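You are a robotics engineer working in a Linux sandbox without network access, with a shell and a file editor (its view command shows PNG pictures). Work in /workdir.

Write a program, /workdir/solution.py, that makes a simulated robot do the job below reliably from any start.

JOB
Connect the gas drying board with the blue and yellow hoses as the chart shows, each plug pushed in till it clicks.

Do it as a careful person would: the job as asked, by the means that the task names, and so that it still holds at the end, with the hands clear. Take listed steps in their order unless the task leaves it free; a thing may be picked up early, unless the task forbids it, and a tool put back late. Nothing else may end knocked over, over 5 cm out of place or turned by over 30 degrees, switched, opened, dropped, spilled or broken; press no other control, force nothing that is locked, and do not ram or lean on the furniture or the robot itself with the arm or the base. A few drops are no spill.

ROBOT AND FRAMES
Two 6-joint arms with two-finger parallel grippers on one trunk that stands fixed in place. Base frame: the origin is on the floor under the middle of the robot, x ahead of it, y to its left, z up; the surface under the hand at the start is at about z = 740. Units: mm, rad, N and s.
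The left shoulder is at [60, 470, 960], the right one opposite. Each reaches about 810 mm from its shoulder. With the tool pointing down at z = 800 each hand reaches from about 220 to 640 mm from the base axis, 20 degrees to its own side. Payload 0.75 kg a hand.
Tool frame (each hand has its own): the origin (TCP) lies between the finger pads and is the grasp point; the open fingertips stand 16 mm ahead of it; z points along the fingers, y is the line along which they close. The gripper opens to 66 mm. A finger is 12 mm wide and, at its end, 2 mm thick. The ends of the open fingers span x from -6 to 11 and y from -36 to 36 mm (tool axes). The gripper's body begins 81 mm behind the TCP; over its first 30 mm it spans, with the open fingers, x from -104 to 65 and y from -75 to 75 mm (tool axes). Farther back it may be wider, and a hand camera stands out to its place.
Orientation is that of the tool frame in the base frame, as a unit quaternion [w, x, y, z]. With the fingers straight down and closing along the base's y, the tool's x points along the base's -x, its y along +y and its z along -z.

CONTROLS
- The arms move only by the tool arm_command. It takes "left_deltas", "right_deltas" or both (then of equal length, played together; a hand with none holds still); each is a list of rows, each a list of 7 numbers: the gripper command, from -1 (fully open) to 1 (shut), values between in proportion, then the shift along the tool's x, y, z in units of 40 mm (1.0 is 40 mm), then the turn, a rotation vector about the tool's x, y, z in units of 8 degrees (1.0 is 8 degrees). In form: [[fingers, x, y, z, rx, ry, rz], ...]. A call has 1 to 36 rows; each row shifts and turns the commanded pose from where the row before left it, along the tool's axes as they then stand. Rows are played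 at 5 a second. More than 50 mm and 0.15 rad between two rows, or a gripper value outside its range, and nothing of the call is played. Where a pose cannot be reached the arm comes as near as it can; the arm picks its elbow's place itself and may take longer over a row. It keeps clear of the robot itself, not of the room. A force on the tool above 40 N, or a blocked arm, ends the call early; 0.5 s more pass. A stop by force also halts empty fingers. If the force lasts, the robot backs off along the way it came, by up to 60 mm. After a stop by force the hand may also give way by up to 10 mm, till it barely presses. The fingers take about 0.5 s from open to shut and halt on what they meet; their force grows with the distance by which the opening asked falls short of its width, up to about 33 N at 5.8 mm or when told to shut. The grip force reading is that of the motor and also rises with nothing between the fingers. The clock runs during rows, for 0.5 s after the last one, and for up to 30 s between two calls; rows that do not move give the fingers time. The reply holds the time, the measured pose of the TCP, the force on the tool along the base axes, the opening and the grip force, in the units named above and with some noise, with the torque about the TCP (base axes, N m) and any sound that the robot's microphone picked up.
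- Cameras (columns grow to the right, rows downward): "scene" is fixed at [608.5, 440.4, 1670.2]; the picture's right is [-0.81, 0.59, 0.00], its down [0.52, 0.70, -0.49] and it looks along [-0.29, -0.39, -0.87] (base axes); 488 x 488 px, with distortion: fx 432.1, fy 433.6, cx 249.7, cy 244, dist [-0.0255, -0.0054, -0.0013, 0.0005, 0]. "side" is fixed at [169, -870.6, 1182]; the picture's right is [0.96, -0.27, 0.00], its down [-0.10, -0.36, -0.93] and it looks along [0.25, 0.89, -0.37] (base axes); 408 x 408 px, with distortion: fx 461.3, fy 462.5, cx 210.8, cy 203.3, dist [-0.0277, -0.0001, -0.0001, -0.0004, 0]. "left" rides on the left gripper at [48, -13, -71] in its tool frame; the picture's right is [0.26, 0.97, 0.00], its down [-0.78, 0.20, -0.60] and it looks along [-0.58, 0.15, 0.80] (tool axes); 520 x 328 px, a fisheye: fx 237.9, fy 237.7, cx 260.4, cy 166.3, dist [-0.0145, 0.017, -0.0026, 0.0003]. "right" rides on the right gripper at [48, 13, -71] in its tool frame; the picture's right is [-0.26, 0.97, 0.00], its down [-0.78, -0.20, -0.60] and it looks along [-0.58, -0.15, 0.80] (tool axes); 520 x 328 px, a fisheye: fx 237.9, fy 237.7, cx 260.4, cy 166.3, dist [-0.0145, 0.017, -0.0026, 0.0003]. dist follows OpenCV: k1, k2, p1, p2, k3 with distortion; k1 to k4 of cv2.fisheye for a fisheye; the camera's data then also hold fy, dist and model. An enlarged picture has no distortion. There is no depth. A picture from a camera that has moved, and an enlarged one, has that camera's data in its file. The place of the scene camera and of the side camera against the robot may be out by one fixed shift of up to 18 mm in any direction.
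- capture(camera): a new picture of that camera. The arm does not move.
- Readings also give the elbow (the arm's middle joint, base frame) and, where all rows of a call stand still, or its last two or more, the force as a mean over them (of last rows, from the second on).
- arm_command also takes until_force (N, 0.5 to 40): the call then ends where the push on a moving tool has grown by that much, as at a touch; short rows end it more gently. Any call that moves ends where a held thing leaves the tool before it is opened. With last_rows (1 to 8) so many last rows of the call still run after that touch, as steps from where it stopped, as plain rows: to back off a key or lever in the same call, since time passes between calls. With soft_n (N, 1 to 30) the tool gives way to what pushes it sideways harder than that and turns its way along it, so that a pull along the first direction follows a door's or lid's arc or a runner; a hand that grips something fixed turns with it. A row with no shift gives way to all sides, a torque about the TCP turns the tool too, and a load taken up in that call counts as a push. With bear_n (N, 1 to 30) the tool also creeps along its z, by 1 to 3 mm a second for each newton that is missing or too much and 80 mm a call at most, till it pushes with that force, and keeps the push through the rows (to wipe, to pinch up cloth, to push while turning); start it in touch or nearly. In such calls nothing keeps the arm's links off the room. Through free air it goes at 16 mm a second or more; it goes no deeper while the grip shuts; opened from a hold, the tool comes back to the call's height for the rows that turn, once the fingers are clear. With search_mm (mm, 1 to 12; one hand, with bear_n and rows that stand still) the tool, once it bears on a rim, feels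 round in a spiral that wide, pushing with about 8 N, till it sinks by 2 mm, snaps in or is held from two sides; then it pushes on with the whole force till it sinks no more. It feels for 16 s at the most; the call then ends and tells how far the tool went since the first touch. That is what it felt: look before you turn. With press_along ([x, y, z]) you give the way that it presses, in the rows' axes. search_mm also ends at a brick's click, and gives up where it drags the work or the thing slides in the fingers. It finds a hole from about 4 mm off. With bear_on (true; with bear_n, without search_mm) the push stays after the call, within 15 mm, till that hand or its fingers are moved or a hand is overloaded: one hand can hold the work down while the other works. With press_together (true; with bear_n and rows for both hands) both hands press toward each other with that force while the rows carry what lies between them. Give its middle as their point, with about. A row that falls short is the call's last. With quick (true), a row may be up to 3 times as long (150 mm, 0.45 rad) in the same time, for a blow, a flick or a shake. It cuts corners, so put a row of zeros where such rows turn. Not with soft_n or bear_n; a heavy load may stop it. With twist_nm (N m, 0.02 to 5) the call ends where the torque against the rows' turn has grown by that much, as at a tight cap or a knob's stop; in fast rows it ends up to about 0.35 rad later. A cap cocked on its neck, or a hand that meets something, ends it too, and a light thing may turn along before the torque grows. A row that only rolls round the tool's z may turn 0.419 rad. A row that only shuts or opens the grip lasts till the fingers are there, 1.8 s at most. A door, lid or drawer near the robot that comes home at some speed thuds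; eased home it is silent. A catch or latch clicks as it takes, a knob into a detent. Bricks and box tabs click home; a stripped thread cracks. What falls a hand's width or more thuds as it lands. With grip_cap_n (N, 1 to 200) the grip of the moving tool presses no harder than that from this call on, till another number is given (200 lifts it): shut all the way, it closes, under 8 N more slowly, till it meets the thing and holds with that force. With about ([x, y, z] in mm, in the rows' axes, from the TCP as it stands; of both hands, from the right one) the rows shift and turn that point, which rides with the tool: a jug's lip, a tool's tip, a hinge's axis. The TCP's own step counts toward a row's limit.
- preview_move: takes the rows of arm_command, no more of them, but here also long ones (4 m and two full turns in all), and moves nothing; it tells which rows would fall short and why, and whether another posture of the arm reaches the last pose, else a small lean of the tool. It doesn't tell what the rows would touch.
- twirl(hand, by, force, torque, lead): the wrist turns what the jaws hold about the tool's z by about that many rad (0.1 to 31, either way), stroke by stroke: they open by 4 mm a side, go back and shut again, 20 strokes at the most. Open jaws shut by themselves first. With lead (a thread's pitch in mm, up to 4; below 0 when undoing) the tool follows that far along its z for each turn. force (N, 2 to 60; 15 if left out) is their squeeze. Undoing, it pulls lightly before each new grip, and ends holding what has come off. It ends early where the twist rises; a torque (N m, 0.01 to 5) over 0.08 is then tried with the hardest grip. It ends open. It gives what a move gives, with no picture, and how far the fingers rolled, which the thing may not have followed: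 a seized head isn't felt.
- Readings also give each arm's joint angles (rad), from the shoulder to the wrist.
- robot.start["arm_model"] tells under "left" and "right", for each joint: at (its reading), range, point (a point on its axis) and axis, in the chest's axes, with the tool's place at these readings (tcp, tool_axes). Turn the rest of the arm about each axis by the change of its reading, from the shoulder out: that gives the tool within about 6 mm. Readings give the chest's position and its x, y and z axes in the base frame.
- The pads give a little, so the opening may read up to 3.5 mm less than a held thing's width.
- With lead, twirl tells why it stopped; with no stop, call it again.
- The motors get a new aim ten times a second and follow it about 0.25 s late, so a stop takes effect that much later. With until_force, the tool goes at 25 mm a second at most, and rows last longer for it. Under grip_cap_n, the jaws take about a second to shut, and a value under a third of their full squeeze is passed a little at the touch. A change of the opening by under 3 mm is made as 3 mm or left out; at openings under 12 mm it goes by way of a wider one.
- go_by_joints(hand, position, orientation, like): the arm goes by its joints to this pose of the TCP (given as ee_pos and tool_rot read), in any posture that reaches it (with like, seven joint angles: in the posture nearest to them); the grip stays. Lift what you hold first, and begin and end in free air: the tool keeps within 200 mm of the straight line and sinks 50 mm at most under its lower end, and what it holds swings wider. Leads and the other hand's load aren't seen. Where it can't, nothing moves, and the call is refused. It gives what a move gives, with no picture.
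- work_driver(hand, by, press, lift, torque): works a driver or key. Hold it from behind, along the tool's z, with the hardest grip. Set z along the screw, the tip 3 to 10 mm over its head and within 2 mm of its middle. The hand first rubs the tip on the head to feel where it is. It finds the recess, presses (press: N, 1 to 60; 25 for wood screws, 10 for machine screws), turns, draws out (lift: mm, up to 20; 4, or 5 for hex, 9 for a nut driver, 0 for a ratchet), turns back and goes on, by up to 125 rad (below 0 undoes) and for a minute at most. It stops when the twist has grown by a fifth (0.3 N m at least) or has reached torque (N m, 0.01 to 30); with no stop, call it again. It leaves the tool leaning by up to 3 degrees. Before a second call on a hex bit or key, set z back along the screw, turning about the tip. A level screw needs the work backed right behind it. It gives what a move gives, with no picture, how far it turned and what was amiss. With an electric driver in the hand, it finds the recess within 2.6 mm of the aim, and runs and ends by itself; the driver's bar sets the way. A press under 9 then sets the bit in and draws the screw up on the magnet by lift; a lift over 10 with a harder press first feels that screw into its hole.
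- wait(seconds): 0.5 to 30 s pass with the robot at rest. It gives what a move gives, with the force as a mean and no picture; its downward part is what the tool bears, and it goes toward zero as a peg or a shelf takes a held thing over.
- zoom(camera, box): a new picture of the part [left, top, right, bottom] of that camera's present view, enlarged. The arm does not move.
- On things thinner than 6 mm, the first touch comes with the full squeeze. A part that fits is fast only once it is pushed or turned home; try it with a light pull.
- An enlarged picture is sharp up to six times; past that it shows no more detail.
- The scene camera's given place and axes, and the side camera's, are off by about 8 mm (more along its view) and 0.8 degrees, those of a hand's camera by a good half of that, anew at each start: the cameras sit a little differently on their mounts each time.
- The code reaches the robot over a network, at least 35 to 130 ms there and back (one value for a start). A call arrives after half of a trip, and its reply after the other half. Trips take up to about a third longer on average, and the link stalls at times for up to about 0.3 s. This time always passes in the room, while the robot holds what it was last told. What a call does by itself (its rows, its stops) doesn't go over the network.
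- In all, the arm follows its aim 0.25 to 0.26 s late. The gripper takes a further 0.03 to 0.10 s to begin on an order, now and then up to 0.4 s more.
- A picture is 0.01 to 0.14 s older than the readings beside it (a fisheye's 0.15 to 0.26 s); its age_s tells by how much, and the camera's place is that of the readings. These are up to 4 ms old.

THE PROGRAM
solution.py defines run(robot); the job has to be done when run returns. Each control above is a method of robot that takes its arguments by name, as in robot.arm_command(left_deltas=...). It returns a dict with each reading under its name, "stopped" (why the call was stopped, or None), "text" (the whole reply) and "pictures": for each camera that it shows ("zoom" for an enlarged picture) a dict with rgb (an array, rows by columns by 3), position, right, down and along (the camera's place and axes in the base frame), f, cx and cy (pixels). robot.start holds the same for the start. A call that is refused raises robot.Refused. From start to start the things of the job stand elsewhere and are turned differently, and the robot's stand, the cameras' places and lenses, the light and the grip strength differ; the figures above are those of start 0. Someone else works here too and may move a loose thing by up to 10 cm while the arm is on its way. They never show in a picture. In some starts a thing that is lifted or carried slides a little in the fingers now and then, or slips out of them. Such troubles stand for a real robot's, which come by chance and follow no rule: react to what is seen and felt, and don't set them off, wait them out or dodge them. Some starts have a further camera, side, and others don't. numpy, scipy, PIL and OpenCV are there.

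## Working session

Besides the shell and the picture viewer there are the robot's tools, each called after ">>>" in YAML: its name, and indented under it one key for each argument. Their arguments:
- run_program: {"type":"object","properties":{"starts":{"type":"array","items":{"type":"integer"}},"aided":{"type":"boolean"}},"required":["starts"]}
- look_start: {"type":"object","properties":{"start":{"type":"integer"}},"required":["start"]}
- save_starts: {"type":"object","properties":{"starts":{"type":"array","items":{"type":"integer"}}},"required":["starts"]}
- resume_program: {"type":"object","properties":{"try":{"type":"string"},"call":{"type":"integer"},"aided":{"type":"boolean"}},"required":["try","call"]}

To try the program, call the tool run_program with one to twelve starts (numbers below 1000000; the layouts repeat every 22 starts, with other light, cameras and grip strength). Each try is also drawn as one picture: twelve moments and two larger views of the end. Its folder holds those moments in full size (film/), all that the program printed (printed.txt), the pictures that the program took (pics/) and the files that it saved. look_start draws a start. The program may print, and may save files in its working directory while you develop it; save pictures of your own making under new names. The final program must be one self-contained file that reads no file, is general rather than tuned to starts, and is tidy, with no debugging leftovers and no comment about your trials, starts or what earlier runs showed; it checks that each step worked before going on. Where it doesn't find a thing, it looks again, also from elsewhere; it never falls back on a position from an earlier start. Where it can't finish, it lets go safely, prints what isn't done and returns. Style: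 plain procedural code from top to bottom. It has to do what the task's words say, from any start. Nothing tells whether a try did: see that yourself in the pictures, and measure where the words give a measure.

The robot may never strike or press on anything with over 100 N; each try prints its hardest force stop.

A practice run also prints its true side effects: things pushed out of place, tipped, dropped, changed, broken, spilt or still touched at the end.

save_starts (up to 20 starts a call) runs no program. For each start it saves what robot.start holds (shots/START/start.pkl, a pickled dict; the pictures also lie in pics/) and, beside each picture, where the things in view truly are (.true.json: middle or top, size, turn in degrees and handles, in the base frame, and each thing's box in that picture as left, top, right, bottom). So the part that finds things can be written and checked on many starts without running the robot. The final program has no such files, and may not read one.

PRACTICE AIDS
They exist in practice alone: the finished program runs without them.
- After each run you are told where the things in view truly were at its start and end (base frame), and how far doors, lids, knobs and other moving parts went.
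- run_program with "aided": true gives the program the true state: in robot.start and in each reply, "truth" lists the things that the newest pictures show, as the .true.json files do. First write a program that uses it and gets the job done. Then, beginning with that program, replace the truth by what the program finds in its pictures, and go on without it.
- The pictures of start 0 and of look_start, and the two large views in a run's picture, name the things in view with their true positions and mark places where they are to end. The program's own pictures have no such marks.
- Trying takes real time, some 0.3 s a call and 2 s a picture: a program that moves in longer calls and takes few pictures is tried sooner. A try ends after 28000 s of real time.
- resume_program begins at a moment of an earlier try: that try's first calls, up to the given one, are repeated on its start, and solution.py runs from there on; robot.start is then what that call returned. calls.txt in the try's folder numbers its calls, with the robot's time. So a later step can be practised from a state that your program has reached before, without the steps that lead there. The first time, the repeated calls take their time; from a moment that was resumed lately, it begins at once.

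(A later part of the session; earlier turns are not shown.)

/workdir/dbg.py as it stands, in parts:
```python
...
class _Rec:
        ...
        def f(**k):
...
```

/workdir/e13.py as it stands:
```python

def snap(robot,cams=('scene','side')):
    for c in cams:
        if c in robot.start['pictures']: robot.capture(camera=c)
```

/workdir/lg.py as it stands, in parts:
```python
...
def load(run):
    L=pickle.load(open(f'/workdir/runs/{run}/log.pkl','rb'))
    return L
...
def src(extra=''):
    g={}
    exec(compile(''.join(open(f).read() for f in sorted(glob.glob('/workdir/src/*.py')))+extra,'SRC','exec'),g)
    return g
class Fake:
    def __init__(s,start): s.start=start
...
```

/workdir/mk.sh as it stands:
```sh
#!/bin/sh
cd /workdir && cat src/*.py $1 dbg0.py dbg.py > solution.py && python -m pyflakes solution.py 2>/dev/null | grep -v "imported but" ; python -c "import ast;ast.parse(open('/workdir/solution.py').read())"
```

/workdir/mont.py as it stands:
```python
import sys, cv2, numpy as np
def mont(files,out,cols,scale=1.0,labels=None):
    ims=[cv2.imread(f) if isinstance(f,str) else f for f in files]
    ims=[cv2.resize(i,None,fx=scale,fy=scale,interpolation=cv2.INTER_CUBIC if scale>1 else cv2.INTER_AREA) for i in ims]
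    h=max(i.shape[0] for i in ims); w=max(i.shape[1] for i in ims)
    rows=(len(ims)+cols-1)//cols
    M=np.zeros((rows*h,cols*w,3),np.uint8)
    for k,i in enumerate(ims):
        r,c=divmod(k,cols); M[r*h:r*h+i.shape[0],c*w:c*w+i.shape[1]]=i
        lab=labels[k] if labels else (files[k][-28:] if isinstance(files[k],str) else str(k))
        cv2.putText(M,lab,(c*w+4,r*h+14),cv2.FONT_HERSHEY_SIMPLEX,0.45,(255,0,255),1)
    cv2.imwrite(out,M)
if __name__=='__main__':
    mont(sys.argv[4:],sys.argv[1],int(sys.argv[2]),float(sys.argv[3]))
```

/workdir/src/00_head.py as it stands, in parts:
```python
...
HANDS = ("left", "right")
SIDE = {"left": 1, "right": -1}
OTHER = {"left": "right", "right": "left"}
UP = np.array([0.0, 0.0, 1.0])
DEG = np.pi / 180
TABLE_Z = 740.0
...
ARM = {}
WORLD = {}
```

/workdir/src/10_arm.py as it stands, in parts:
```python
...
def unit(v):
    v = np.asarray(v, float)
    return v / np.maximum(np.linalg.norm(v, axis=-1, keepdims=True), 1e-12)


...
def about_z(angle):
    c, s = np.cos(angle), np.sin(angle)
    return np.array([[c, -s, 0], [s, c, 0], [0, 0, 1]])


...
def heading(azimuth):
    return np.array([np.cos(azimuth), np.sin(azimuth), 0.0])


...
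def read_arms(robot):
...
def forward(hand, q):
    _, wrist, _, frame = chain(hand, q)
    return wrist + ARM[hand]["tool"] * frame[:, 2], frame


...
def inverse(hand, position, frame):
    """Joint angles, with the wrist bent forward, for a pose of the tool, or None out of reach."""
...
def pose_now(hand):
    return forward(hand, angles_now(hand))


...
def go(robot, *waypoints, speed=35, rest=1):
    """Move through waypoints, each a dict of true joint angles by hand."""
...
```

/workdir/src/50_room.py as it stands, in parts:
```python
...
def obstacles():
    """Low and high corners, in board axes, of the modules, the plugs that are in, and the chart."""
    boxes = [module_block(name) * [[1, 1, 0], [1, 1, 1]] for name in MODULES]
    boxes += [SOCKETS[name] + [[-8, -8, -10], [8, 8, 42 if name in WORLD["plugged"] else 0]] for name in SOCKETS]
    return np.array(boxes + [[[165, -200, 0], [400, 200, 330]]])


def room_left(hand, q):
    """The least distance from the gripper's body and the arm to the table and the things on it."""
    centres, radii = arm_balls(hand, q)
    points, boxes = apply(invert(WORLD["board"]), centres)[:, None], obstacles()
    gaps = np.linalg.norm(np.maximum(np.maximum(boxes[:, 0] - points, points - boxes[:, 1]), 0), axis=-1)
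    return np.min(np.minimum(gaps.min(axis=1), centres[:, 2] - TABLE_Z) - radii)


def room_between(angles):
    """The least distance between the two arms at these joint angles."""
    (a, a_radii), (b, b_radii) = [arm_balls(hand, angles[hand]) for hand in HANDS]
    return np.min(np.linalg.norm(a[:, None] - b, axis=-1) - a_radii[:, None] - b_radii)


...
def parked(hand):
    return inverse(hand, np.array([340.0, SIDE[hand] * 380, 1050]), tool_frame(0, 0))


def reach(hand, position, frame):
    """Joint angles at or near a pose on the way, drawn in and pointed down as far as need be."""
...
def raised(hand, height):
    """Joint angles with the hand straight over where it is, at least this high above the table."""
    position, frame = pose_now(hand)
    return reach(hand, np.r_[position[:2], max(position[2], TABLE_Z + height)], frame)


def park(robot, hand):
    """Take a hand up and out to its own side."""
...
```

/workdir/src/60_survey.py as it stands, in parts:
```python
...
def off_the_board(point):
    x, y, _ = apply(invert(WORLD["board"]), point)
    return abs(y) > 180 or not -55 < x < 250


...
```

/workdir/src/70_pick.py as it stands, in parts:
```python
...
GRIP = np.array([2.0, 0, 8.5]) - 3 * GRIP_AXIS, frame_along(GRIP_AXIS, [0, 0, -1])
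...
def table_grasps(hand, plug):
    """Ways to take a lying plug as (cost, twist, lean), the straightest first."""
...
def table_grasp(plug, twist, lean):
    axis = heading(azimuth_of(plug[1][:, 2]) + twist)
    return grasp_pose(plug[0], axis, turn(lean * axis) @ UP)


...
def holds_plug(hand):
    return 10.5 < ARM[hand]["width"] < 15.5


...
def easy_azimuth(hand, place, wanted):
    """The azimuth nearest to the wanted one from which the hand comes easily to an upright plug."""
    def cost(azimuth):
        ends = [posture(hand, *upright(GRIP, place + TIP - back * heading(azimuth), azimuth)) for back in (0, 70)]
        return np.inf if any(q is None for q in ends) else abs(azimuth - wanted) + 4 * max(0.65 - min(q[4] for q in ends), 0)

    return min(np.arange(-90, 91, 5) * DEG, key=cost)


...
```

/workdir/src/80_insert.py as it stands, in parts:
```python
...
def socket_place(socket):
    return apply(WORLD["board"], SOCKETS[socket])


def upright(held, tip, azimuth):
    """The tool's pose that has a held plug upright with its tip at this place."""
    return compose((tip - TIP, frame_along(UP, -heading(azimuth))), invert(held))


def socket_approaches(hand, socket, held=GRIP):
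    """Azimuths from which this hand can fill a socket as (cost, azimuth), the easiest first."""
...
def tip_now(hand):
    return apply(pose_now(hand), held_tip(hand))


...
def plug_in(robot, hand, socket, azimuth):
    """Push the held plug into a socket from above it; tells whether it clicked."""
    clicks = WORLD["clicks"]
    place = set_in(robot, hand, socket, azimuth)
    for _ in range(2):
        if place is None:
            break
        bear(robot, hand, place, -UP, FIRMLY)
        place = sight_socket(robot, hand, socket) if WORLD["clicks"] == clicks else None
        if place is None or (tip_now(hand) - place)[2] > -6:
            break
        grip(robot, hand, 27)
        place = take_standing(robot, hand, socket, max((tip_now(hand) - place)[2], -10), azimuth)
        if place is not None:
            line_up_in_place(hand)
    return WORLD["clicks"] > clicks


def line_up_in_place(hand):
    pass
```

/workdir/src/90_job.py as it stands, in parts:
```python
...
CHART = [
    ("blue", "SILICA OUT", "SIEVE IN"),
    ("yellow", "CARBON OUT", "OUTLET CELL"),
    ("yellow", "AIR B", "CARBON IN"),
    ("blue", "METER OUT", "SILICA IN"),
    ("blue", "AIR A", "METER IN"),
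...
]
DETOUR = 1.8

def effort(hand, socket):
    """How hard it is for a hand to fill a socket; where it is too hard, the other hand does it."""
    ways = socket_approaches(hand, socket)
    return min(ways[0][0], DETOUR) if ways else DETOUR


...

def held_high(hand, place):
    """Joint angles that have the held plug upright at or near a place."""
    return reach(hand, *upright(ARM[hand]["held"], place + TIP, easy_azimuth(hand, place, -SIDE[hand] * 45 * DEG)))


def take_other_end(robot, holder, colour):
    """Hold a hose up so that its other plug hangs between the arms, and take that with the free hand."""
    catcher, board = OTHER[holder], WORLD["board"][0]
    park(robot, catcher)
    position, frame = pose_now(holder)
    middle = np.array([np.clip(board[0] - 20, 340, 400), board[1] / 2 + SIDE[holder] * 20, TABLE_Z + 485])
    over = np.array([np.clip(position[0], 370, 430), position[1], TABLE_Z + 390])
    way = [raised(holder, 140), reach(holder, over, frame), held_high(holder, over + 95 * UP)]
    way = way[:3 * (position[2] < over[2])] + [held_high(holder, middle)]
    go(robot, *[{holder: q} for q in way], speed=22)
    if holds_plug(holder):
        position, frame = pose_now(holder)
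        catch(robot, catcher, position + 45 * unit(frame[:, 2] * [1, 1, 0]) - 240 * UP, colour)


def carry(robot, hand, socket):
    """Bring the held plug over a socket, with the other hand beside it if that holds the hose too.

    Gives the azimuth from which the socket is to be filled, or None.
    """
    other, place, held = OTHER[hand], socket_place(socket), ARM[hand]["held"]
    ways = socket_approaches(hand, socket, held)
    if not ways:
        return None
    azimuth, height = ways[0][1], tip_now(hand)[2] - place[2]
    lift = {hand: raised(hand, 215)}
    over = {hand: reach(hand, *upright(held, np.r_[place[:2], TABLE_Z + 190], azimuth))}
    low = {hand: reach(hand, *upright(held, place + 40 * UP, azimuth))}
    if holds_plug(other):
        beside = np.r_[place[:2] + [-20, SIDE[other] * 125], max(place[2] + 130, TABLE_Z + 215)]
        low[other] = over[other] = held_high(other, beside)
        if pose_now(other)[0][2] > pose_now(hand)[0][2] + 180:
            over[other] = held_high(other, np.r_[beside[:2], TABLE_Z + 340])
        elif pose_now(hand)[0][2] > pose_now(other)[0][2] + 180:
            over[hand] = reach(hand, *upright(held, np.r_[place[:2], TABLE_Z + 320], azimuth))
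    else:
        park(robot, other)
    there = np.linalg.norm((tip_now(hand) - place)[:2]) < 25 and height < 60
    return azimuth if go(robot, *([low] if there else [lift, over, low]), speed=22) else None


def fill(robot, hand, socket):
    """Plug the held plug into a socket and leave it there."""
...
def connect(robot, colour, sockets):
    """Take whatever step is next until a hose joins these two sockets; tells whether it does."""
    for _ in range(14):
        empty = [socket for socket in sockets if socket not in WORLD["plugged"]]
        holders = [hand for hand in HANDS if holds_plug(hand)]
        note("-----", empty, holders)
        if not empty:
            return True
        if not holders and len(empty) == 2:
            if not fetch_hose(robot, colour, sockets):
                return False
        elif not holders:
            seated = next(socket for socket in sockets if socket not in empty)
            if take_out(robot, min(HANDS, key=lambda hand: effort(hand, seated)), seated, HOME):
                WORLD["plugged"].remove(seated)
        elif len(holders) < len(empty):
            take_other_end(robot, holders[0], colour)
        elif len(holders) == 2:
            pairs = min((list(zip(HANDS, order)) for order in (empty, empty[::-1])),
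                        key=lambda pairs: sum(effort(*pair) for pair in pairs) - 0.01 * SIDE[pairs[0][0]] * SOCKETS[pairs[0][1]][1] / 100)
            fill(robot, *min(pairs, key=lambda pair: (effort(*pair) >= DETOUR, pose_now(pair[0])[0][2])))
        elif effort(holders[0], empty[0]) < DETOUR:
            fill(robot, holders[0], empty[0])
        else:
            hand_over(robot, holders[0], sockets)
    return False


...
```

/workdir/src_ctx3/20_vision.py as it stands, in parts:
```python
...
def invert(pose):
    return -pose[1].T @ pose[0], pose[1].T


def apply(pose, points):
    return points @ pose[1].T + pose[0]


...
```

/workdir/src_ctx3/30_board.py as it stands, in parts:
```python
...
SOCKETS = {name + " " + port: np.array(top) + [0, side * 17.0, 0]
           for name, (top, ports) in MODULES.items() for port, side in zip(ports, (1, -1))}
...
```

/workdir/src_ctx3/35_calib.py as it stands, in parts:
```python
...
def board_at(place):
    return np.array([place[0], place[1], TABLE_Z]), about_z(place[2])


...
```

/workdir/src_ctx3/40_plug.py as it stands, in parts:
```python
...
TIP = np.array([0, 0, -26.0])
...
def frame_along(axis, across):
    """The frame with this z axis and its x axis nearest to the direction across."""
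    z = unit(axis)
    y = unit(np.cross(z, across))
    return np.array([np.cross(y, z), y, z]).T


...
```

```bash
cd /workdir && python - <<'E'
s=open('src/80_insert.py').read()
s=s.replace('''        if place is not None:
            line_up_in_place(hand)
''','').replace('''def line_up_in_place(hand):
    pass


''','')
open('src/80_insert.py','w').write(s)
s=open('src/90_job.py').read()
s=s.replace('''    """How hard it is for a hand to fill a socket; where it is too hard, the other hand does it."""
    ways = socket_approaches(hand, socket)
    return min(ways[0][0], DETOUR) if ways else DETOUR
''','''    """How hard it is for a hand to fill a socket."""
    ways = socket_approaches(hand, socket)
    return ways[0][0] if ways else 9.0


def first_move(sockets):
    """The hand that plugs in first where both hold the hose, and its socket."""
    own = dict(zip(HANDS, sorted(sockets, key=lambda socket: -SOCKETS[socket][1])))
    for hand in HANDS:
        if effort(hand, own[hand]) > TOO_HARD:
            return OTHER[hand], own[hand]
    lower = min(HANDS, key=lambda hand: pose_now(hand)[0][2])
    return lower, own[lower]
''').replace('DETOUR = 1.8','TOO_HARD = 1.7').replace('< DETOUR','<= TOO_HARD')
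a=s.index('            pairs = min('); b=s.index('        elif effort(holders[0]')
s=s[:a]+'            fill(robot, *first_move(empty))\n'+s[b:]
s=s.replace('''    way = [raised(holder, 140), reach(holder, over, frame), held_high(holder, over + 95 * UP)]
    way = way[:3 * (position[2] < over[2])] + [held_high(holder, middle)]
    go(robot, *[{holder: q} for q in way], speed=22)
''','''    hoist = [raised(holder, 140), reach(holder, over, frame), held_high(holder, over + 95 * UP)]
    way = (hoist if position[2] < over[2] else []) + [held_high(holder, middle)]
    go(robot, *[{holder: q} for q in way], speed=22)
''')
open('src/90_job.py','w').write(s)
s=open('lg.py').read()
s=s.replace("    return g\nclass Fake","    g['WORLD'].update(sightings=[], plugged=[], missed=[], clicks=0); g.setdefault('note',lambda *a:None)\n    return g\nclass Fake")
open('lg.py','w').write(s)
E
./mk.sh e13.py; cat > t21.py <<'E'
"""offline: waypoints and clearances of the carry moves for all layouts"""
import lg, numpy as np, pickle
np.set_printoptions(precision=2,suppress=True,linewidth=200)
G=lg.src(); globals().update({k:v for k,v in G.items() if not k.startswith('__')})
B=pickle.load(open('v/boards.pkl','rb'))
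st=pickle.load(open(f'shots/0/start.pkl','rb')); read_arms(lg.Fake(st))
W={}
def fake_play(robot,paths,rest=1):
    n=len(next(iter(paths.values())))
    for i in range(n):
        for h,p in paths.items(): ARM[h]['command']=ARM[h]['read']=p[i]
        a={h:ARM[h]['read'] for h in HANDS}
        W['between']=min(W.get('between',999),room_between(a)); W['room']=min(W.get('room',999),*[room_left(h,a[h]) for h in paths])
        W['q4']=min(W.get('q4',9),*[a[h][4] for h in paths])
        if all(holds_plug(h) for h in HANDS): W['span']=max(W.get('span',0),np.linalg.norm(tip_now('left')-tip_now('right')))
    return True
G['play']=fake_play
def fake_catch(robot,hand,place,colour):
    az=easy_azimuth(hand,place,-SIDE[hand]*30*DEG)
    go(robot,{hand:reach(hand,*upright(GRIP,place+TIP-110*heading(az)+30*UP,az))},{hand:inverse(hand,*upright(GRIP,place+TIP,az))}); ARM[hand]['width']=12.4; ARM[hand]['held']=GRIP
G['catch']=fake_catch
def fake_fetch(robot,colour,sockets):
    h="left" if sum(SOCKETS[s][1] for s in sockets)>=0 else "right"; park(robot,OTHER[h])
    plug=(WORLD['board'][0]+[np.random.uniform(-90,150),SIDE[h]*260,7],frame_along(heading(SIDE[h]*1.4),UP))
    g=table_grasps(h,plug); p,f=table_grasp(plug,*g[0][1:]); ARM[h]['command']=ARM[h]['read']=inverse(h,p+35*UP,f); ARM[h]['width']=12.4; ARM[h]['held']=GRIP; return True
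G['fetch_hose']=fake_fetch
def fake_set(robot,hand,socket,az):
    ARM[hand]['command']=ARM[hand]['read']=inverse(hand,*upright(GRIP,socket_place(socket)-8*UP,az)); fake_play(robot,{hand:[ARM[hand]['read']]}); W['seq']=W.get('seq','')+f' {hand[0]}:{socket}'; return socket_place(socket)
G['set_in']=fake_set
def fake_bear(robot,hand,place,d,forces):
    if d[2]<0: WORLD['clicks']+=len(forces)>2
    else: ARM[hand]['command']=ARM[hand]['read']=raised(hand,place[2]-740+40)
G['bear']=fake_bear
def fake_grip(robot,hand,w): ARM[hand]['width']=w
G['grip']=fake_grip
def fake_take(robot,hand,socket,depth,az):
    ARM[hand]['command']=ARM[hand]['read']=inverse(hand,*upright(GRIP,socket_place(socket)-8*UP,az)); ARM[hand]['width']=12.4; return socket_place(socket)
G['take_standing']=fake_take
import sys
for s in map(int,sys.argv[1:]):
    WORLD.update(place=B[s],board=board_at(B[s]),plugged=[])
    for h in HANDS: ARM[h]['command']=ARM[h]['read']=parked(h); ARM[h]['width']=66
    for c,*so in CHART:
        W.clear(); ok=connect(None,c,so); print(s,ok,{k:(round(float(v),2) if k!='seq' else v) for k,v in W.items()})
E
time python t21.py 0 7 15 17 19 21
```

```text
0 True {'between': -2.59, 'room': 9.23, 'q4': 0.63, 'span': 233.79, 'seq': ' r:SIEVE IN l:SILICA OUT'}
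0 True {'between': 73.12, 'room': 8.05, 'q4': 0.63, 'span': 233.79, 'seq': ' l:CARBON OUT r:OUTLET CELL'}
0 True {'between': 69.0, 'room': 9.1, 'q4': 0.65, 'span': 233.79, 'seq': ' r:CARBON IN l:AIR B'}
0 True {'between': -5.93, 'room': 9.23, 'q4': 0.64, 'span': 233.79, 'seq': ' r:METER OUT l:SILICA IN'}
0 True {'between': 70.71, 'room': 8.7, 'q4': 0.69, 'span': 233.79, 'seq': ' r:METER IN l:AIR A'}
0 True {'between': 73.4, 'room': 8.7, 'q4': 0.65, 'span': 233.79, 'seq': ' l:FILTER IN r:SIEVE OUT'}
0 True {'between': 73.78, 'room': 7.16, 'q4': 0.65, 'span': 233.79, 'seq': ' l:FILTER OUT r:OUTLET OVEN'}
7 True {'between': 76.21, 'room': 6.95, 'q4': 0.62, 'span': 233.79, 'seq': ' r:SIEVE IN l:SILICA OUT'}
7 True {'between': 15.06, 'room': 9.24, 'q4': 0.65, 'span': 233.79, 'seq': ' l:CARBON OUT r:OUTLET CELL'}
7 True {'between': 16.29, 'room': 9.24, 'q4': 0.62, 'span': 233.79, 'seq': ' l:CARBON IN r:FILTER OUT l:AIR B'}
7 True {'between': 15.09, 'room': 8.7, 'q4': 0.65, 'span': 233.79, 'seq': ' l:METER OUT r:FILTER OUT l:SILICA IN'}
7 True {'between': 21.93, 'room': 9.11, 'q4': 0.64, 'span': 233.79, 'seq': ' l:METER IN r:FILTER OUT l:AIR A'}
7 True {'between': 20.31, 'room': 8.07, 'q4': 0.65, 'span': 233.79, 'seq': ' l:FILTER IN r:SIEVE OUT'}
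7 True {'between': 14.85, 'room': 9.11, 'q4': 0.63, 'span': 233.79, 'seq': ' l:FILTER OUT r:OUTLET OVEN'}
15 True {'between': 68.41, 'room': 9.08, 'q4': 0.68, 'span': 233.79, 'seq': ' r:SIEVE IN l:SILICA OUT'}
15 True {'between': 72.15, 'room': 6.94, 'q4': 0.57, 'span': 233.79, 'seq': ' l:CARBON OUT r:OUTLET CELL'}
15 True {'between': 70.33, 'room': 8.68, 'q4': 0.58, 'span': 233.79, 'seq': ' r:CARBON IN l:AIR B'}
15 True {'between': 70.56, 'room': 9.22, 'q4': 0.71, 'span': 233.79, 'seq': ' r:METER OUT l:SILICA IN'}
15 True {'between': 71.92, 'room': 8.69, 'q4': 0.66, 'span': 233.79, 'seq': ' r:METER IN l:AIR A'}
15 True {'between': 72.91, 'room': 7.46, 'q4': 0.61, 'span': 233.79, 'seq': ' l:FILTER IN r:SIEVE OUT'}
15 True {'between': 72.82, 'room': 2.81, 'q4': 0.6, 'span': 233.79, 'seq': ' l:FILTER OUT r:OUTLET OVEN'}
17 True {'between': 63.96, 'room': 8.05, 'q4': 0.6, 'span': 233.79, 'seq': ' r:SIEVE IN l:SILICA OUT'}
17 True {'between': 70.33, 'room': -3.89, 'q4': 0.63, 'span': 233.79, 'seq': ' l:CARBON OUT r:OUTLET CELL'}
17 True {'between': 54.49, 'room': -22.0, 'q4': 0.62, 'span': 233.79, 'seq': ' l:CARBON IN r:FILTER OUT l:AIR B'}
17 True {'between': 74.77, 'room': 6.0, 'q4': 0.55, 'span': 233.79, 'seq': ' r:METER OUT l:SILICA IN'}
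17 True {'between': 9.84, 'room': 7.16, 'q4': 0.57, 'span': 233.79, 'seq': ' l:METER IN r:FILTER OUT l:AIR A'}
17 True {'between': 32.13, 'room': 9.1, 'q4': 0.65, 'span': 233.79, 'seq': ' l:FILTER IN r:SIEVE OUT'}
17 True {'between': 44.05, 'room': 9.23, 'q4': 0.63, 'span': 233.79, 'seq': ' l:FILTER OUT r:OUTLET OVEN'}
19 True {'between': 71.92, 'room': 6.85, 'q4': 0.63, 'span': 233.79, 'seq': ' r:SIEVE IN l:SILICA OUT'}
19 True {'between': 49.07, 'room': 9.09, 'q4': 0.64, 'span': 233.79, 'seq': ' l:CARBON OUT r:OUTLET CELL'}
19 True {'between': -24.74, 'room': 9.23, 'q4': 0.65, 'span': 233.79, 'seq': ' l:CARBON IN r:FILTER OUT l:AIR B'}
19 True {'between': 73.99, 'room': 8.04, 'q4': 0.6, 'span': 233.79, 'seq': ' r:METER OUT l:SILICA IN'}
19 True {'between': -24.9, 'room': 9.25, 'q4': 0.7, 'span': 233.79, 'seq': ' l:METER IN r:FILTER OUT l:AIR A'}
19 True {'between': -24.86, 'room': 9.07, 'q4': 0.54, 'span': 233.79, 'seq': ' l:FILTER IN r:SIEVE OUT'}
19 True {'between': 67.16, 'room': 9.1, 'q4': 0.63, 'span': 233.79, 'seq': ' l:FILTER OUT r:OUTLET OVEN'}
21 True {'between': 74.81, 'room': 8.04, 'q4': 0.64, 'span': 233.79, 'seq': ' r:SIEVE IN l:SILICA OUT'}Traceback (most recent call last):
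  File "/workdir/t21.py", line 44, in <module>
    W.clear(); ok=connect(None,c,so); print(s,ok,{k:(round(float(v),2) if k!='seq' else v) for k,v in W.items()})
                  ~~~~~~~^^^^^^^^^^^
  File "SRC", line 1500, in connect
  File "SRC", line 1407, in take_other_end
  File "/workdir/t21.py", line 20, in fake_catch
    go(robot,{hand:reach(hand,*upright(GRIP,place+TIP-110*heading(az)+30*UP,az))},{hand:inverse(hand,*upright(GRIP,place+TIP,az))}); ARM[hand]['width']=12.4; ARM[hand]['held']=GRIP
    ~~^^^^^^^^^^^^^^^^^^^^^^^^^^^^^^^^^^^^^^^^^^^^^^^^^^^^^^^^^^^^^^^^^^^^^^^^^^^^^^^^^^^^^^^^^^^^^^^^^^^^^^^^^^^^^^^^^^^^^^^^^^^^^
  File "SRC", line 303, in go
  File "SRC", line 188, in read_angles
TypeError: unsupported operand type(s) for +: 'NoneType' and 'NoneType'

real	0m12.182s
user	0m12.176s
sys	0m0.076s
```

```bash
cd /workdir && python - <<'E'
s=open('t21.py').read()
s=s.replace("""        W['between']=min(W.get('between',999),room_between(a)); W['room']=min(W.get('room',999),*[room_left(h,a[h]) for h in paths])
""","""        import inspect
        rb=room_between(a); rl=min(room_left(h,a[h]) for h in paths)
        who='/'.join(f.function for f in inspect.stack(0)[1:4])+f' {i}/{n} '+' '.join(str(forward(h,a[h])[0].round()) for h in HANDS)
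        if rb<W.get('between',999) and rb<25: W['wb']=who
        if rl<W.get('room',999) and rl<2: W['wr']=who
        W['between']=min(W.get('between',999),rb); W['room']=min(W.get('room',999),rl)
""").replace("if k!='seq' else v","if not isinstance(v,str) else v").replace("print(s,ok,{","('wb' in W or 'wr' in W or not ok or W['span']>240) and print(s,ok,{")
open('t21.py','w').write(s)
E
python t21.py 0 7 17 19
```

```text
0 True {'between': -2.59, 'room': 9.23, 'q4': 0.63, 'span': 233.79, 'seq': ' r:SIEVE IN l:SILICA OUT', 'wb': 'go/park/fill 2/14 [477.  14. 984.] [ 431. -109.  990.]'}
0 True {'between': -5.93, 'room': 9.23, 'q4': 0.64, 'span': 233.79, 'seq': ' r:METER OUT l:SILICA IN', 'wb': 'go/park/fill 3/20 [392. 129. 965.] [347.   6. 971.]'}
7 True {'between': 15.06, 'room': 9.24, 'q4': 0.65, 'span': 233.79, 'seq': ' l:CARBON OUT r:OUTLET CELL', 'wb': 'go/park/fill 2/14 [407. 130. 990.] [453.  -2. 984.]'}
7 True {'between': 16.29, 'room': 9.24, 'q4': 0.62, 'span': 233.79, 'wb': 'go/carry/fill 19/24 [475. 160. 977.] [455.  32. 984.]', 'seq': ' l:CARBON IN r:FILTER OUT l:AIR B'}
7 True {'between': 15.09, 'room': 8.7, 'q4': 0.65, 'span': 233.79, 'wb': 'go/carry/fill 18/26 [386. 177. 980.] [366.  49. 965.]', 'seq': ' l:METER OUT r:FILTER OUT l:SILICA IN'}
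7 True {'between': 21.93, 'room': 9.11, 'q4': 0.64, 'span': 233.79, 'wb': 'go/carry/fill 19/27 [388. 211. 980.] [369.  82. 965.]', 'seq': ' l:METER IN r:FILTER OUT l:AIR A'}
7 True {'between': 20.31, 'room': 8.07, 'q4': 0.61, 'span': 233.79, 'seq': ' l:FILTER IN r:SIEVE OUT', 'wb': 'go/park/fill 3/17 [316. 126. 971.] [362.  -7. 965.]'}
7 True {'between': 14.85, 'room': 9.11, 'q4': 0.63, 'span': 233.79, 'seq': ' l:FILTER OUT r:OUTLET OVEN', 'wb': 'go/park/fill 3/17 [314.  92. 971.] [360. -40. 965.]'}
17 True {'between': 70.33, 'room': -3.89, 'q4': 0.63, 'span': 233.79, 'wr': 'go/carry/fill 3/34 [ 340.  380. 1050.] [488. -93. 983.]', 'seq': ' l:CARBON OUT r:OUTLET CELL'}
17 True {'between': 54.49, 'room': -22.0, 'q4': 0.62, 'span': 233.79, 'wr': 'go/carry/fill 20/33 [ 516.   69. 1099.] [502. -60. 984.]', 'seq': ' l:CARBON IN r:FILTER OUT l:AIR B'}
17 True {'between': 9.84, 'room': 7.16, 'q4': 0.57, 'span': 233.79, 'wb': 'go/carry/fill 18/26 [448. 139. 980.] [428.  11. 965.]', 'seq': ' l:METER IN r:FILTER OUT l:AIR A'}
19 True {'between': -24.74, 'room': 9.23, 'q4': 0.65, 'span': 233.79, 'wb': 'go/park/fill 2/15 [478. 114. 990.] [522.   1. 984.]', 'seq': ' l:CARBON IN r:FILTER OUT l:AIR B'}
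19 True {'between': -24.9, 'room': 9.25, 'q4': 0.7, 'span': 233.79, 'wb': 'go/park/fill 3/17 [380. 139. 971.] [425.  27. 965.]', 'seq': ' l:METER IN r:FILTER OUT l:AIR A'}
19 True {'between': -24.86, 'room': 9.07, 'q4': 0.54, 'span': 233.79, 'seq': ' l:FILTER IN r:SIEVE OUT', 'wb': 'go/park/fill 3/18 [399.  51. 971.] [443. -61. 965.]'}
```

```bash
cd /workdir && ls shots/17/pics shots/19/pics; python - <<'E'
import lg,pickle,numpy as np,cv2,json
from mont import mont
B=pickle.load(open('v/boards.pkl','rb'))
G=lg.src()
ims=[];lab=[]
for s in (17,19,0):
    st=pickle.load(open(f'shots/{s}/start.pkl','rb'))
    for cam in ('scene','side'):
        if cam not in st['pictures']: continue
        p=st['pictures'][cam]; im=cv2.resize(p['rgb'][:,:,::-1].copy(),None,fx=1.4,fy=1.4)
        A=np.array([p['right'],p['down'],p['along']])
        def pr(P):
            q=(G['apply'](G['board_at'](B[s]),np.array(P,float))-p['position'])@A.T
            return tuple((1.4*(q[:2]/q[2]*p['f']+[p['cx'],p['cy']])).astype(int))
        for a,b in (((165,-200,0),(165,200,0)),((165,-200,0),(165,-200,330)),((165,200,0),(165,200,330)),((165,-200,330),(165,200,330)),((0,-170,49),(0,170,49))):
            cv2.line(im,pr(a),pr(b),(0,0,255),1)
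        ims.append(im);lab.append(f'{s}{cam}')
mont(ims,'v/m.png',3,0.8,lab)
E
```

```text
shots/17/pics:
000_left.json
000_left.png
000_left.true.json
000_right.json
000_right.png
000_right.true.json
000_scene.json
000_scene.png
000_scene.true.json
000_side.json
000_side.png
000_side.true.json

shots/19/pics:
000_left.json
000_left.png
000_left.true.json
000_right.json
000_right.png
000_right.true.json
000_scene.json
000_scene.png
000_scene.true.json
000_side.json
000_side.png
000_side.true.json
```

View /workdir/v/m.png

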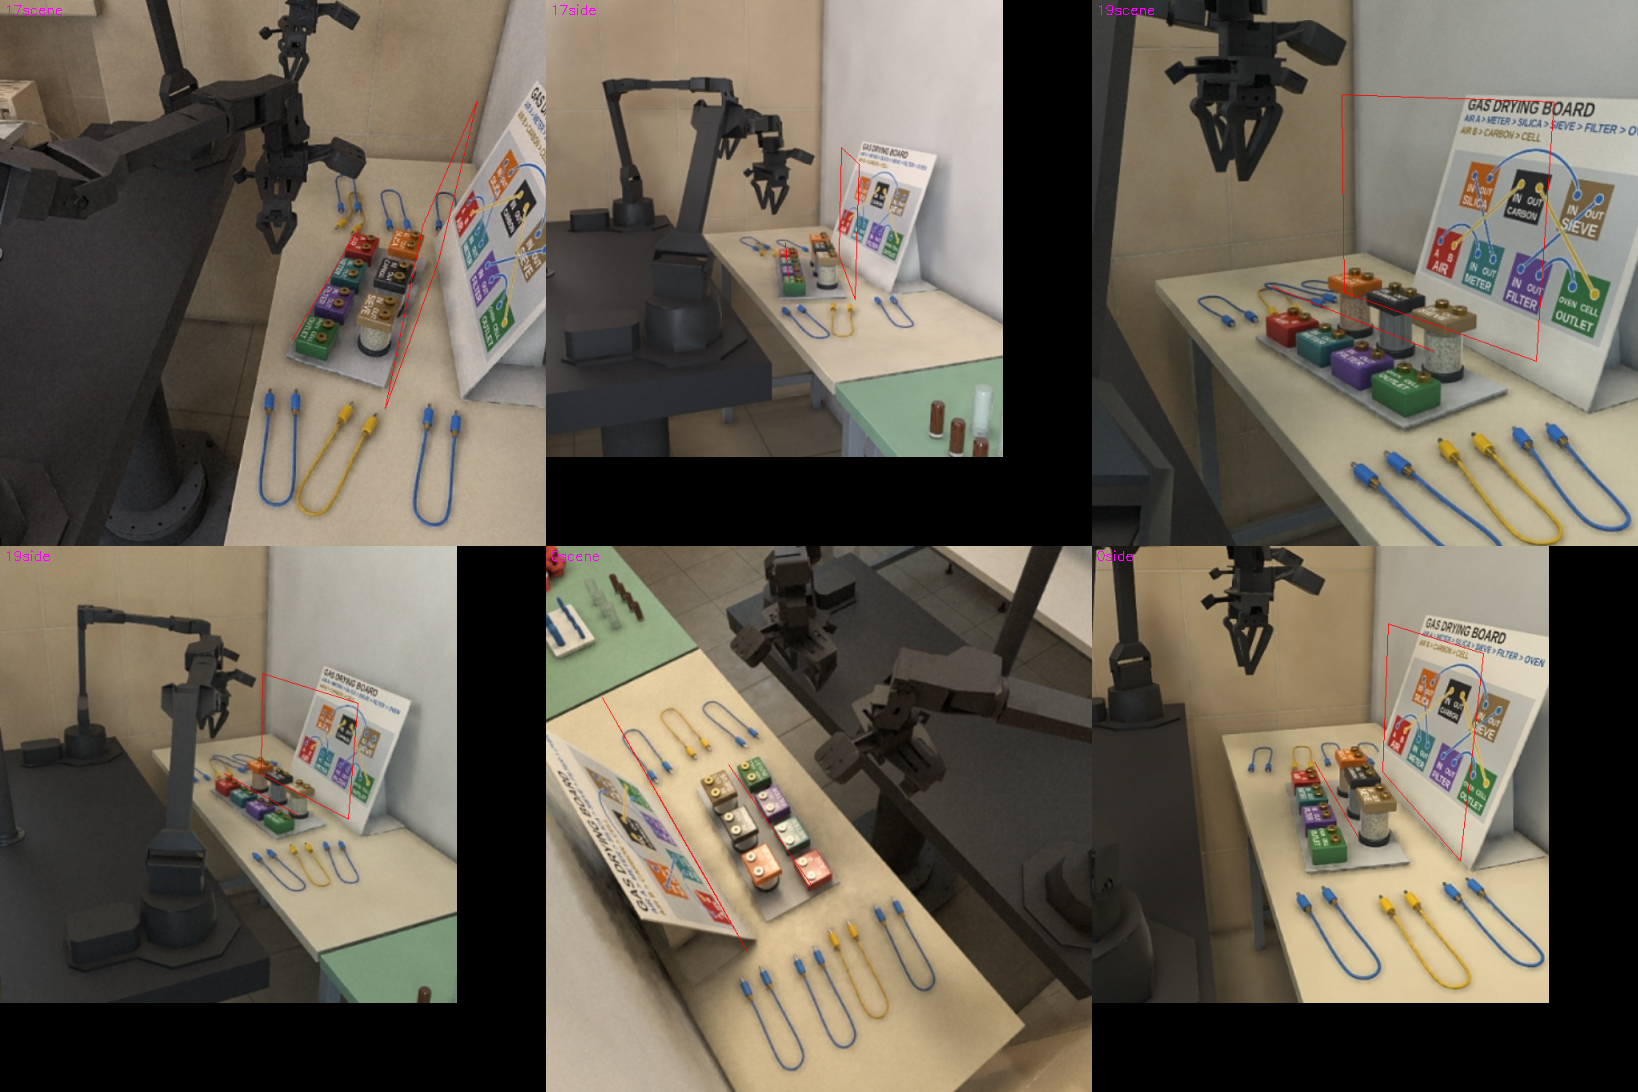

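```bash
cd /workdir && python - <<'E'
s=open('src/50_room.py').read()
s=s.replace("boxes + [[[165, -200, 0], [400, 200, 330]]]","boxes + [[[170 + 0.3 * z, -215, z], [400, 215, z + 115]] for z in (0, 115, 230)]")
open('src/50_room.py','w').write(s)
s=open('src/90_job.py').read()
s=s.replace('''def held_high(hand, place):
    """Joint angles that have the held plug upright at or near a place."""
    return reach(hand, *upright(ARM[hand]["held"], place + TIP, easy_azimuth(hand, place, -SIDE[hand] * 45 * DEG)))
''','''def held_high(hand, place, azimuth):
    """Joint angles that have the held plug upright at or near a place, and from about this azimuth."""
    return reach(hand, *upright(ARM[hand]["held"], place + TIP, easy_azimuth(hand, place, azimuth)))
''')
s=s.replace("held_high(holder, over + 95 * UP)","held_high(holder, over + 95 * UP, inward)").replace("held_high(holder, middle)","held_high(holder, middle, inward)")
s=s.replace("    catcher, board = OTHER[holder], WORLD[\"board\"][0]\n","    catcher, board, inward = OTHER[holder], WORLD[\"board\"][0], -SIDE[holder] * 45 * DEG\n")
s=s.replace('''        beside = np.r_[place[:2] + [-20, SIDE[other] * 125], max(place[2] + 130, TABLE_Z + 215)]
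        low[other] = over[other] = held_high(other, beside)
''','''        beside = place + about_z(azimuth) @ [-10, SIDE[other] * 130, 0]
        beside[2], facing = max(place[2] + 130, TABLE_Z + 215), azimuth - SIDE[other] * 70 * DEG
        low[other] = over[other] = held_high(other, beside, facing)
''').replace("held_high(other, np.r_[beside[:2], TABLE_Z + 340])","held_high(other, np.r_[beside[:2], TABLE_Z + 340], facing)")
open('src/90_job.py','w').write(s)
s=open('src/70_pick.py').read()
s=s.replace("    return min(np.arange(-90, 91, 5) * DEG, key=cost)","    return min([wanted, *np.arange(-100, 101, 5) * DEG], key=cost)")
open('src/70_pick.py','w').write(s)
s=open('t21.py').read()
s=s.replace("    az=easy_azimuth(hand,place,-SIDE[hand]*30*DEG)\n","    az=easy_azimuth(hand,place,-SIDE[hand]*30*DEG); W['hang']=str(place.round())+str(round(az/DEG))\n    if inverse(hand,*upright(GRIP,place+TIP,az)) is None: print(W,pose_now(OTHER[hand]))\n")
open('t21.py','w').write(s)
E
python t21.py $(seq 0 21) 2>&1 | cut -c1-260
```

```text
(no output)
```

```bash
cd /workdir && sed -i 's/np.random.uniform(-90,150),SIDE\[h\]\*260/np.random.uniform(-110,200),SIDE[h]*np.random.uniform(230,300)/' t21.py && (python t21.py 21 21 21 7 7 13 13 19 19 17 2>&1 | cut -c1-300) && (python t21.py 15 15 12 12 9 9 10 18 3 2>&1 | cut -c1-300)
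```

```text
Traceback (most recent call last):
  File "/workdir/t21.py", line 50, in <module>
    W.clear(); ok=connect(None,c,so); ('wb' in W or 'wr' in W or not ok or W['span']>240) and print(s,ok,{k:(round(float(v),2) if not isinstance(v,str) else v) for k,v in W.items()})
                  ~~~~~~~^^^^^^^^^^^
  File "SRC", line 1494, in connect
  File "/workdir/t21.py", line 31, in fake_fetch
    g=table_grasps(h,plug); p,f=table_grasp(plug,*g[0][1:]); ARM[h]['command']=ARM[h]['read']=inverse(h,p+35*UP,f); ARM[h]['width']=12.4; ARM[h]['held']=GRIP; return True
                                                  ~^^^
IndexError: list index out of range
```

```bash
cd /workdir && cat > t22.py <<'E'
import lg, numpy as np, pickle, json, glob
np.set_printoptions(precision=2,suppress=True,linewidth=200)
G=lg.src(); globals().update({k:v for k,v in G.items() if not k.startswith('__')})
B=pickle.load(open('v/boards.pkl','rb'))
for s in range(22):
    st=pickle.load(open(f'shots/{s}/start.pkl','rb')); read_arms(lg.Fake(st)); WORLD.update(place=B[s],board=board_at(B[s]))
    H={}
    for f in glob.glob(f'shots/{s}/pics/*.true.json'):
        d=json.load(open(f)); T=d if isinstance(d,list) else d.get('things',d)
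        for t in T:
            if 'gas hose' in t['name']: H[tuple(t['centre'])]=t
    row=[]
    for c,t in sorted(H.items(),key=lambda kv:(kv[0][1]>B[s][1],kv[0][0])):
        C=np.array(t['corners']); ends=C[C[:,2]>746.5]; h='left' if c[1]>B[s][1] else 'right'
        if len(ends)!=2: row.append('?'); continue
        ax=unit((np.array(c)-ends.mean(0))*[1,1,0]); cs=[]
        for e in ends:
            g=table_grasps(h,(np.r_[(e-23*ax)[:2],747],frame_along(ax,UP))); cs.append(round(g[0][0],2) if g else None)
        row.append(f"{h[0]}{t['name'][0]}{int(c[0])}:{cs[0]}/{cs[1]}")
    print(s,' '.join(row))
E
python t22.py
```

```text
0 rb346:0.0/0.0 rb554:0.0/0.0 lb354:0.0/0.0 ly455:0.0/0.0 lb534:0.0/0.0 lb631:0.0/0.16
1 rb424:0.0/0.0 rb547:0.0/0.0 lb424:0.0/0.0 ly495:0.0/0.0 lb576:0.0/0.0 lb696:0.33/None
2 rb383:0.0/0.0 rb600:0.0/0.0 lb329:0.0/0.0 ly416:0.0/0.0 lb481:0.0/0.0 lb625:0.07/0.0
3 rb428:0.0/0.0 rb586:0.0/0.0 lb406:0.0/0.0 ly485:0.0/0.0 lb547:0.0/0.0 lb659:0.23/0.07
4 rb312:0.0/0.0 rb500:0.0/0.0 lb234:0.11/0.16 ly366:0.0/0.0 lb442:0.0/0.0 lb586:0.0/0.0
5 rb398:0.0/0.0 rb567:0.0/0.0 lb393:0.0/0.0 ly467:0.0/0.0 lb568:0.0/0.0 lb662:0.22/0.07
6 rb365:0.0/0.0 rb513:0.0/0.0 lb304:0.0/0.0 ly429:0.0/0.0 lb538:0.0/0.0 lb579:0.0/0.0
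7 ? rb475:0.0/0.0 lb307:0.0/0.0 ? lb469:0.0/0.0 lb615:0.0/0.07
8 rb326:0.0/0.0 rb488:0.0/0.0 lb321:0.0/0.0 ly423:0.0/0.0 lb505:0.0/0.0 lb673:0.27/0.11
9 rb316:0.0/0.0 rb477:0.0/0.0 lb308:0.0/0.0 ? lb445:0.0/0.0 lb542:0.0/0.21
10 rb319:0.0/0.0 rb480:0.0/0.0 lb247:0.07/0.14 ly372:0.0/0.0 lb494:0.0/0.0 lb604:0.0/0.07
11 rb375:0.0/0.0 rb539:0.0/0.0 lb304:0.0/0.0 ly424:0.0/0.0 lb554:0.0/0.0 lb630:0.11/0.0
12 rb348:0.0/0.0 rb465:0.0/0.0 lb327:0.0/0.0 ly484:0.0/0.0 lb525:0.0/0.0 lb664:0.16/0.33
13 rb325:0.0/0.0 rb563:0.0/0.0 lb336:0.0/0.0 ly455:0.0/0.0 lb528:0.0/0.0 lb627:0.0/0.21
14 rb351:0.0/0.0 rb598:0.0/0.0 lb345:0.0/0.0 ly477:0.0/0.0 lb567:0.0/0.0 lb682:None/0.22
15 rb425:0.0/0.0 rb595:0.0/0.0 lb385:0.0/0.0 ly475:0.0/0.0 lb539:0.0/0.0 lb679:0.16/0.38
16 rb277:0.0/0.0 rb502:0.0/0.0 lb312:0.0/0.0 ly401:0.0/0.0 ? lb588:0.0/0.0
17 rb374:0.0/0.0 rb588:None/None ? ly475:0.0/0.0 lb561:0.0/0.0 lb688:0.16/0.38
18 rb302:0.0/0.0 rb445:0.0/0.0 lb311:0.0/0.0 ? lb435:0.0/0.0 lb608:0.0/0.07
19 rb383:0.0/0.0 rb529:0.0/0.0 lb384:0.0/0.0 ly484:0.0/0.0 ? lb603:0.0/0.0
20 rb373:0.0/0.0 rb545:0.0/0.0 lb343:0.0/0.0 ly410:0.0/0.0 lb494:0.0/0.0 lb684:None/None
21 rb334:0.0/0.0 rb545:0.0/0.0 lb294:0.0/0.0 ly408:0.0/0.0 lb513:0.0/0.0 lb610:0.0/0.07
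```

```bash
cd /workdir && cat >> t22.py <<'E'
            if not g:
                pl=(np.r_[(e-23*ax)[:2],747],frame_along(ax,UP)); print('   ',s,pl[0],ax,apply(invert(WORLD['board']),pl[0]))
                for tw,le in ((0,0),(-.5,0),(.5,0),(-.5,-.35),(-.5,.35),(.5,.35),(.5,-.35)):
                    p,f=table_grasp(pl,tw,le); q=inverse(h,p,f); q2=inverse(h,p+70*UP,f); print('      ',tw,le,q,q2 is not None,q is not None and round(room_left(h,q),1))
E
python - <<'E'
s=open('/workdir/t22.py').read()
a=s.index("            if not g:"); tail=s[a:]; s=s[:a]
s=s.replace("        row.append(f\"{h[0]}",tail+"        row.append(f\"{h[0]}").replace("range(22)","(17,20)")
open('/workdir/t22b.py','w').write(s)
E
python t22b.py
```

```text
    17 [ 626.54 -179.45  747.  ] [-0.2  -0.98 -0.  ] [ 262.66 -186.93    7.  ]
       0 0 [0.3  1.11 0.89 0.67 0.94 1.72] True -20.0
       -0.5 0 [0.38 0.95 1.23 0.61 0.49 2.17] True -23.6
       0.5 0 None False False
       -0.5 -0.35 [0.29 1.07 1.01 0.82 0.85 2.18] True -20.0
       -0.5 0.35 [ 0.48  0.9   1.38 -0.25  0.18  2.87] True -26.0
       0.5 0.35 [0.28 1.14 0.87 0.78 0.97 1.03] True -21.0
       0.5 -0.35 None False False
    17 [ 587.54 -171.45  747.  ] [-0.2  -0.98 -0.  ] [ 223.1  -191.38    7.  ]
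       0 0 [0.34 0.97 1.17 0.75 0.81 1.63] True -18.2
       -0.5 0 [0.43 0.85 1.43 0.72 0.38 2.08] True -19.9
       0.5 0 None True False
       -0.5 -0.35 [0.33 0.95 1.26 0.92 0.74 2.06] True -16.2
       -0.5 0.35 [ 0.54  0.82  1.55 -0.75  0.11 -2.87] False -25.0
       0.5 0.35 [0.31 1.   1.16 0.87 0.84 0.91] True -17.0
       0.5 -0.35 None False False
17 rb374:0.0/0.0 rb588:None/None ? ly475:0.0/0.0 lb561:0.0/0.0 lb688:0.16/0.38
    20 [649.57 286.26 747.  ] [ 0.15  0.99 -0.  ] [283.59 205.64   7.  ]
       0 0 None False False
       -0.5 0 None False False
       0.5 0 [0.12 1.04 1.04 0.71 0.9  1.63] True -13.4
       -0.5 -0.35 None False False
       -0.5 0.35 None False False
       0.5 0.35 None False False
       0.5 -0.35 [0.18 0.9  1.38 0.97 0.44 1.17] True -15.0
    20 [689.57 280.26 747.  ] [ 0.15  0.99 -0.  ] [321.94 192.78   7.  ]
       0 0 None False False
       -0.5 0 None False False
       0.5 0 None True False
       -0.5 -0.35 None False False
       -0.5 0.35 None False False
       0.5 0.35 None False False
       0.5 -0.35 [0.17 1.02 1.11 0.77 0.54 1.4 ] True -18.8
20 rb373:0.0/0.0 rb545:0.0/0.0 lb343:0.0/0.0 ly410:0.0/0.0 lb494:0.0/0.0 lb684:None/None
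```

```bash
cd /workdir && sed -i 's/\[\[\[170 + 0.3 \* z, -215, z\], \[400, 215, z + 115\]\]/[[[170 + 0.3 * z, -150, z], [400, 150, z + 115]]/' src/50_room.py && python - <<'E'
s=open('src/60_survey.py').read()
s=s.replace("    return abs(y) > 180 or not -55 < x < 250\n","    return x < -55 or abs(y) > (180 if x < 130 else 150)\n")
open('src/60_survey.py','w').write(s)
E
python t22b.py | grep -v "^   "; ./mk.sh e13.py
```

```text
17 rb374:0.0/0.0 rb588:0.0/0.0 ? ly475:0.0/0.0 lb561:0.0/0.0 lb688:0.16/0.38
20 rb373:0.0/0.0 rb545:0.0/0.0 lb343:0.0/0.0 ly410:0.0/0.0 lb494:0.0/0.0 lb684:0.16/0.38
```

>>> run_program:
  starts: [12,7]

```text
start 12: the program ran to its end; ended at 940 s after 518 calls; force stops 0; side effects: none; picture: runs/025_start12/film.png
truly, at the start (base frame, mm): blue gas hose middle [327.0, 285.0, 743.0]; blue hose plug middle [315.0, 188.0, 747.0], turned 180.0 degrees; blue hose plug middle [355.0, 191.0, 747.0], turned 9.0 degrees; blue gas hose middle [348.0, -348.0, 743.0]; blue hose plug middle [303.0, -260.0, 747.0], turned -169.0 degrees; blue hose plug middle [347.0, -249.0, 747.0], turned -174.0 degrees; blue gas hose middle [525.0, 324.0, 745.0]; blue hose plug middle [502.0, 229.0, 747.0], turned -11.0 degrees; blue hose plug middle [539.0, 228.0, 747.0], turned -3.0 degrees; blue gas hose middle [465.0, -354.0, 743.0]; blue hose plug middle [507.0, -265.0, 747.0], turned -34.0 degrees; blue hose plug middle [539.0, -289.0, 747.0], turned 140.0 degrees; blue gas hose middle [664.0, 342.0, 743.0]; blue hose plug middle [603.0, 265.0, 747.0], turned 148.0 degrees; blue hose plug middle [638.0, 247.0, 747.0], turned -23.0 degrees; yellow gas hose middle [484.0, 303.0, 743.0]
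truly, at the end (base frame, mm): blue gas hose middle [520.0, 12.0, 876.0]; blue hose plug middle [435.0, -8.0, 800.0], turned 8.0 degrees; blue hose plug middle [528.0, 78.0, 855.0], turned 175.0 degrees; blue gas hose middle [473.0, -128.0, 873.0]; blue hose plug middle [432.0, -98.0, 800.0], turned 146.0 degrees; blue hose plug middle [430.0, -154.0, 800.0], turned -13.0 degrees; blue gas hose middle [559.0, -29.0, 877.0]; blue hose plug middle [526.0, 44.0, 855.0], turned -177.0 degrees; blue hose plug middle [521.0, -122.0, 855.0], turned -23.0 degrees; blue gas hose middle [498.0, -133.0, 862.0]; blue hose plug middle [519.0, -156.0, 855.0], turned -3.0 degrees; blue hose plug middle [433.0, -64.0, 800.0], turned -171.0 degrees; blue gas hose middle [482.0, 94.0, 843.0]; blue hose plug middle [439.0, 116.0, 800.0], turned -170.0 degrees; blue hose plug middle [436.0, 26.0, 800.0], turned -15.0 degrees; yellow gas hose middle [516.0, 44.0, 871.0]

start 7: the program ran to its end; ended at 879 s after 530 calls; force stops 0; side effects: gb blue0 hose a is still touched; gb yellow6 hose is still touched; picture: runs/025_start7/film.png
truly, at the start (base frame, mm): blue gas hose middle [307.0, 450.0, 743.0]; blue hose plug middle [254.0, 365.0, 747.0], turned -16.0 degrees; blue hose plug middle [293.0, 354.0, 747.0], turned -19.0 degrees; blue gas hose middle [332.0, -249.0, 745.0]; blue hose plug middle [276.0, -165.0, 747.0], turned 22.0 degrees; blue hose plug middle [312.0, -157.0, 747.0], turned 24.0 degrees; blue gas hose middle [469.0, 487.0, 743.0]; blue hose plug middle [444.0, 392.0, 747.0], turned 172.0 degrees; blue hose plug middle [484.0, 390.0, 747.0], turned 1.0 degrees; blue gas hose middle [475.0, -238.0, 743.0]; blue hose plug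 middle [439.0, -147.0, 747.0], turned 13.0 degrees; blue hose plug middle [478.0, -140.0, 747.0], turned -173.0 degrees; blue gas hose middle [615.0, 493.0, 743.0]; blue hose plug middle [590.0, 397.0, 747.0], turned 172.0 degrees; blue hose plug middle [630.0, 395.0, 747.0], turned 2.0 degrees; yellow gas hose middle [410.0, 489.0, 745.0]
truly, at the end (base frame, mm): blue gas hose middle [424.0, 128.0, 872.0]; blue hose plug middle [382.0, 63.0, 813.0], turned 52.0 degrees; blue hose plug middle [392.0, 191.0, 800.0], turned 177.0 degrees; blue gas hose middle [432.0, -176.0, 752.0]; blue hose plug middle [464.0, -267.0, 748.0], turned -139.0 degrees; blue hose plug middle [420.0, -266.0, 747.0], turned 170.0 degrees; blue gas hose middle [509.0, 135.0, 870.0]; blue hose plug middle [483.0, 208.0, 855.0], turned 172.0 degrees; blue hose plug middle [476.0, 42.0, 855.0], turned -4.0 degrees; blue gas hose middle [500.0, -232.0, 743.0]; blue hose plug middle [441.0, -151.0, 747.0], turned -154.0 degrees; blue hose plug middle [477.0, -139.0, 747.0], turned -154.0 degrees; blue gas hose middle [461.0, 228.0, 855.0]; blue hose plug middle [484.0, 242.0, 855.0], turned -178.0 degrees; blue hose plug middle [391.0, 157.0, 800.0], turned 2.0 degrees; yellow gas hose middle [438.0, 174.0, 856.0]
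Not done: the blue hose from AIR A to METER IN.
```

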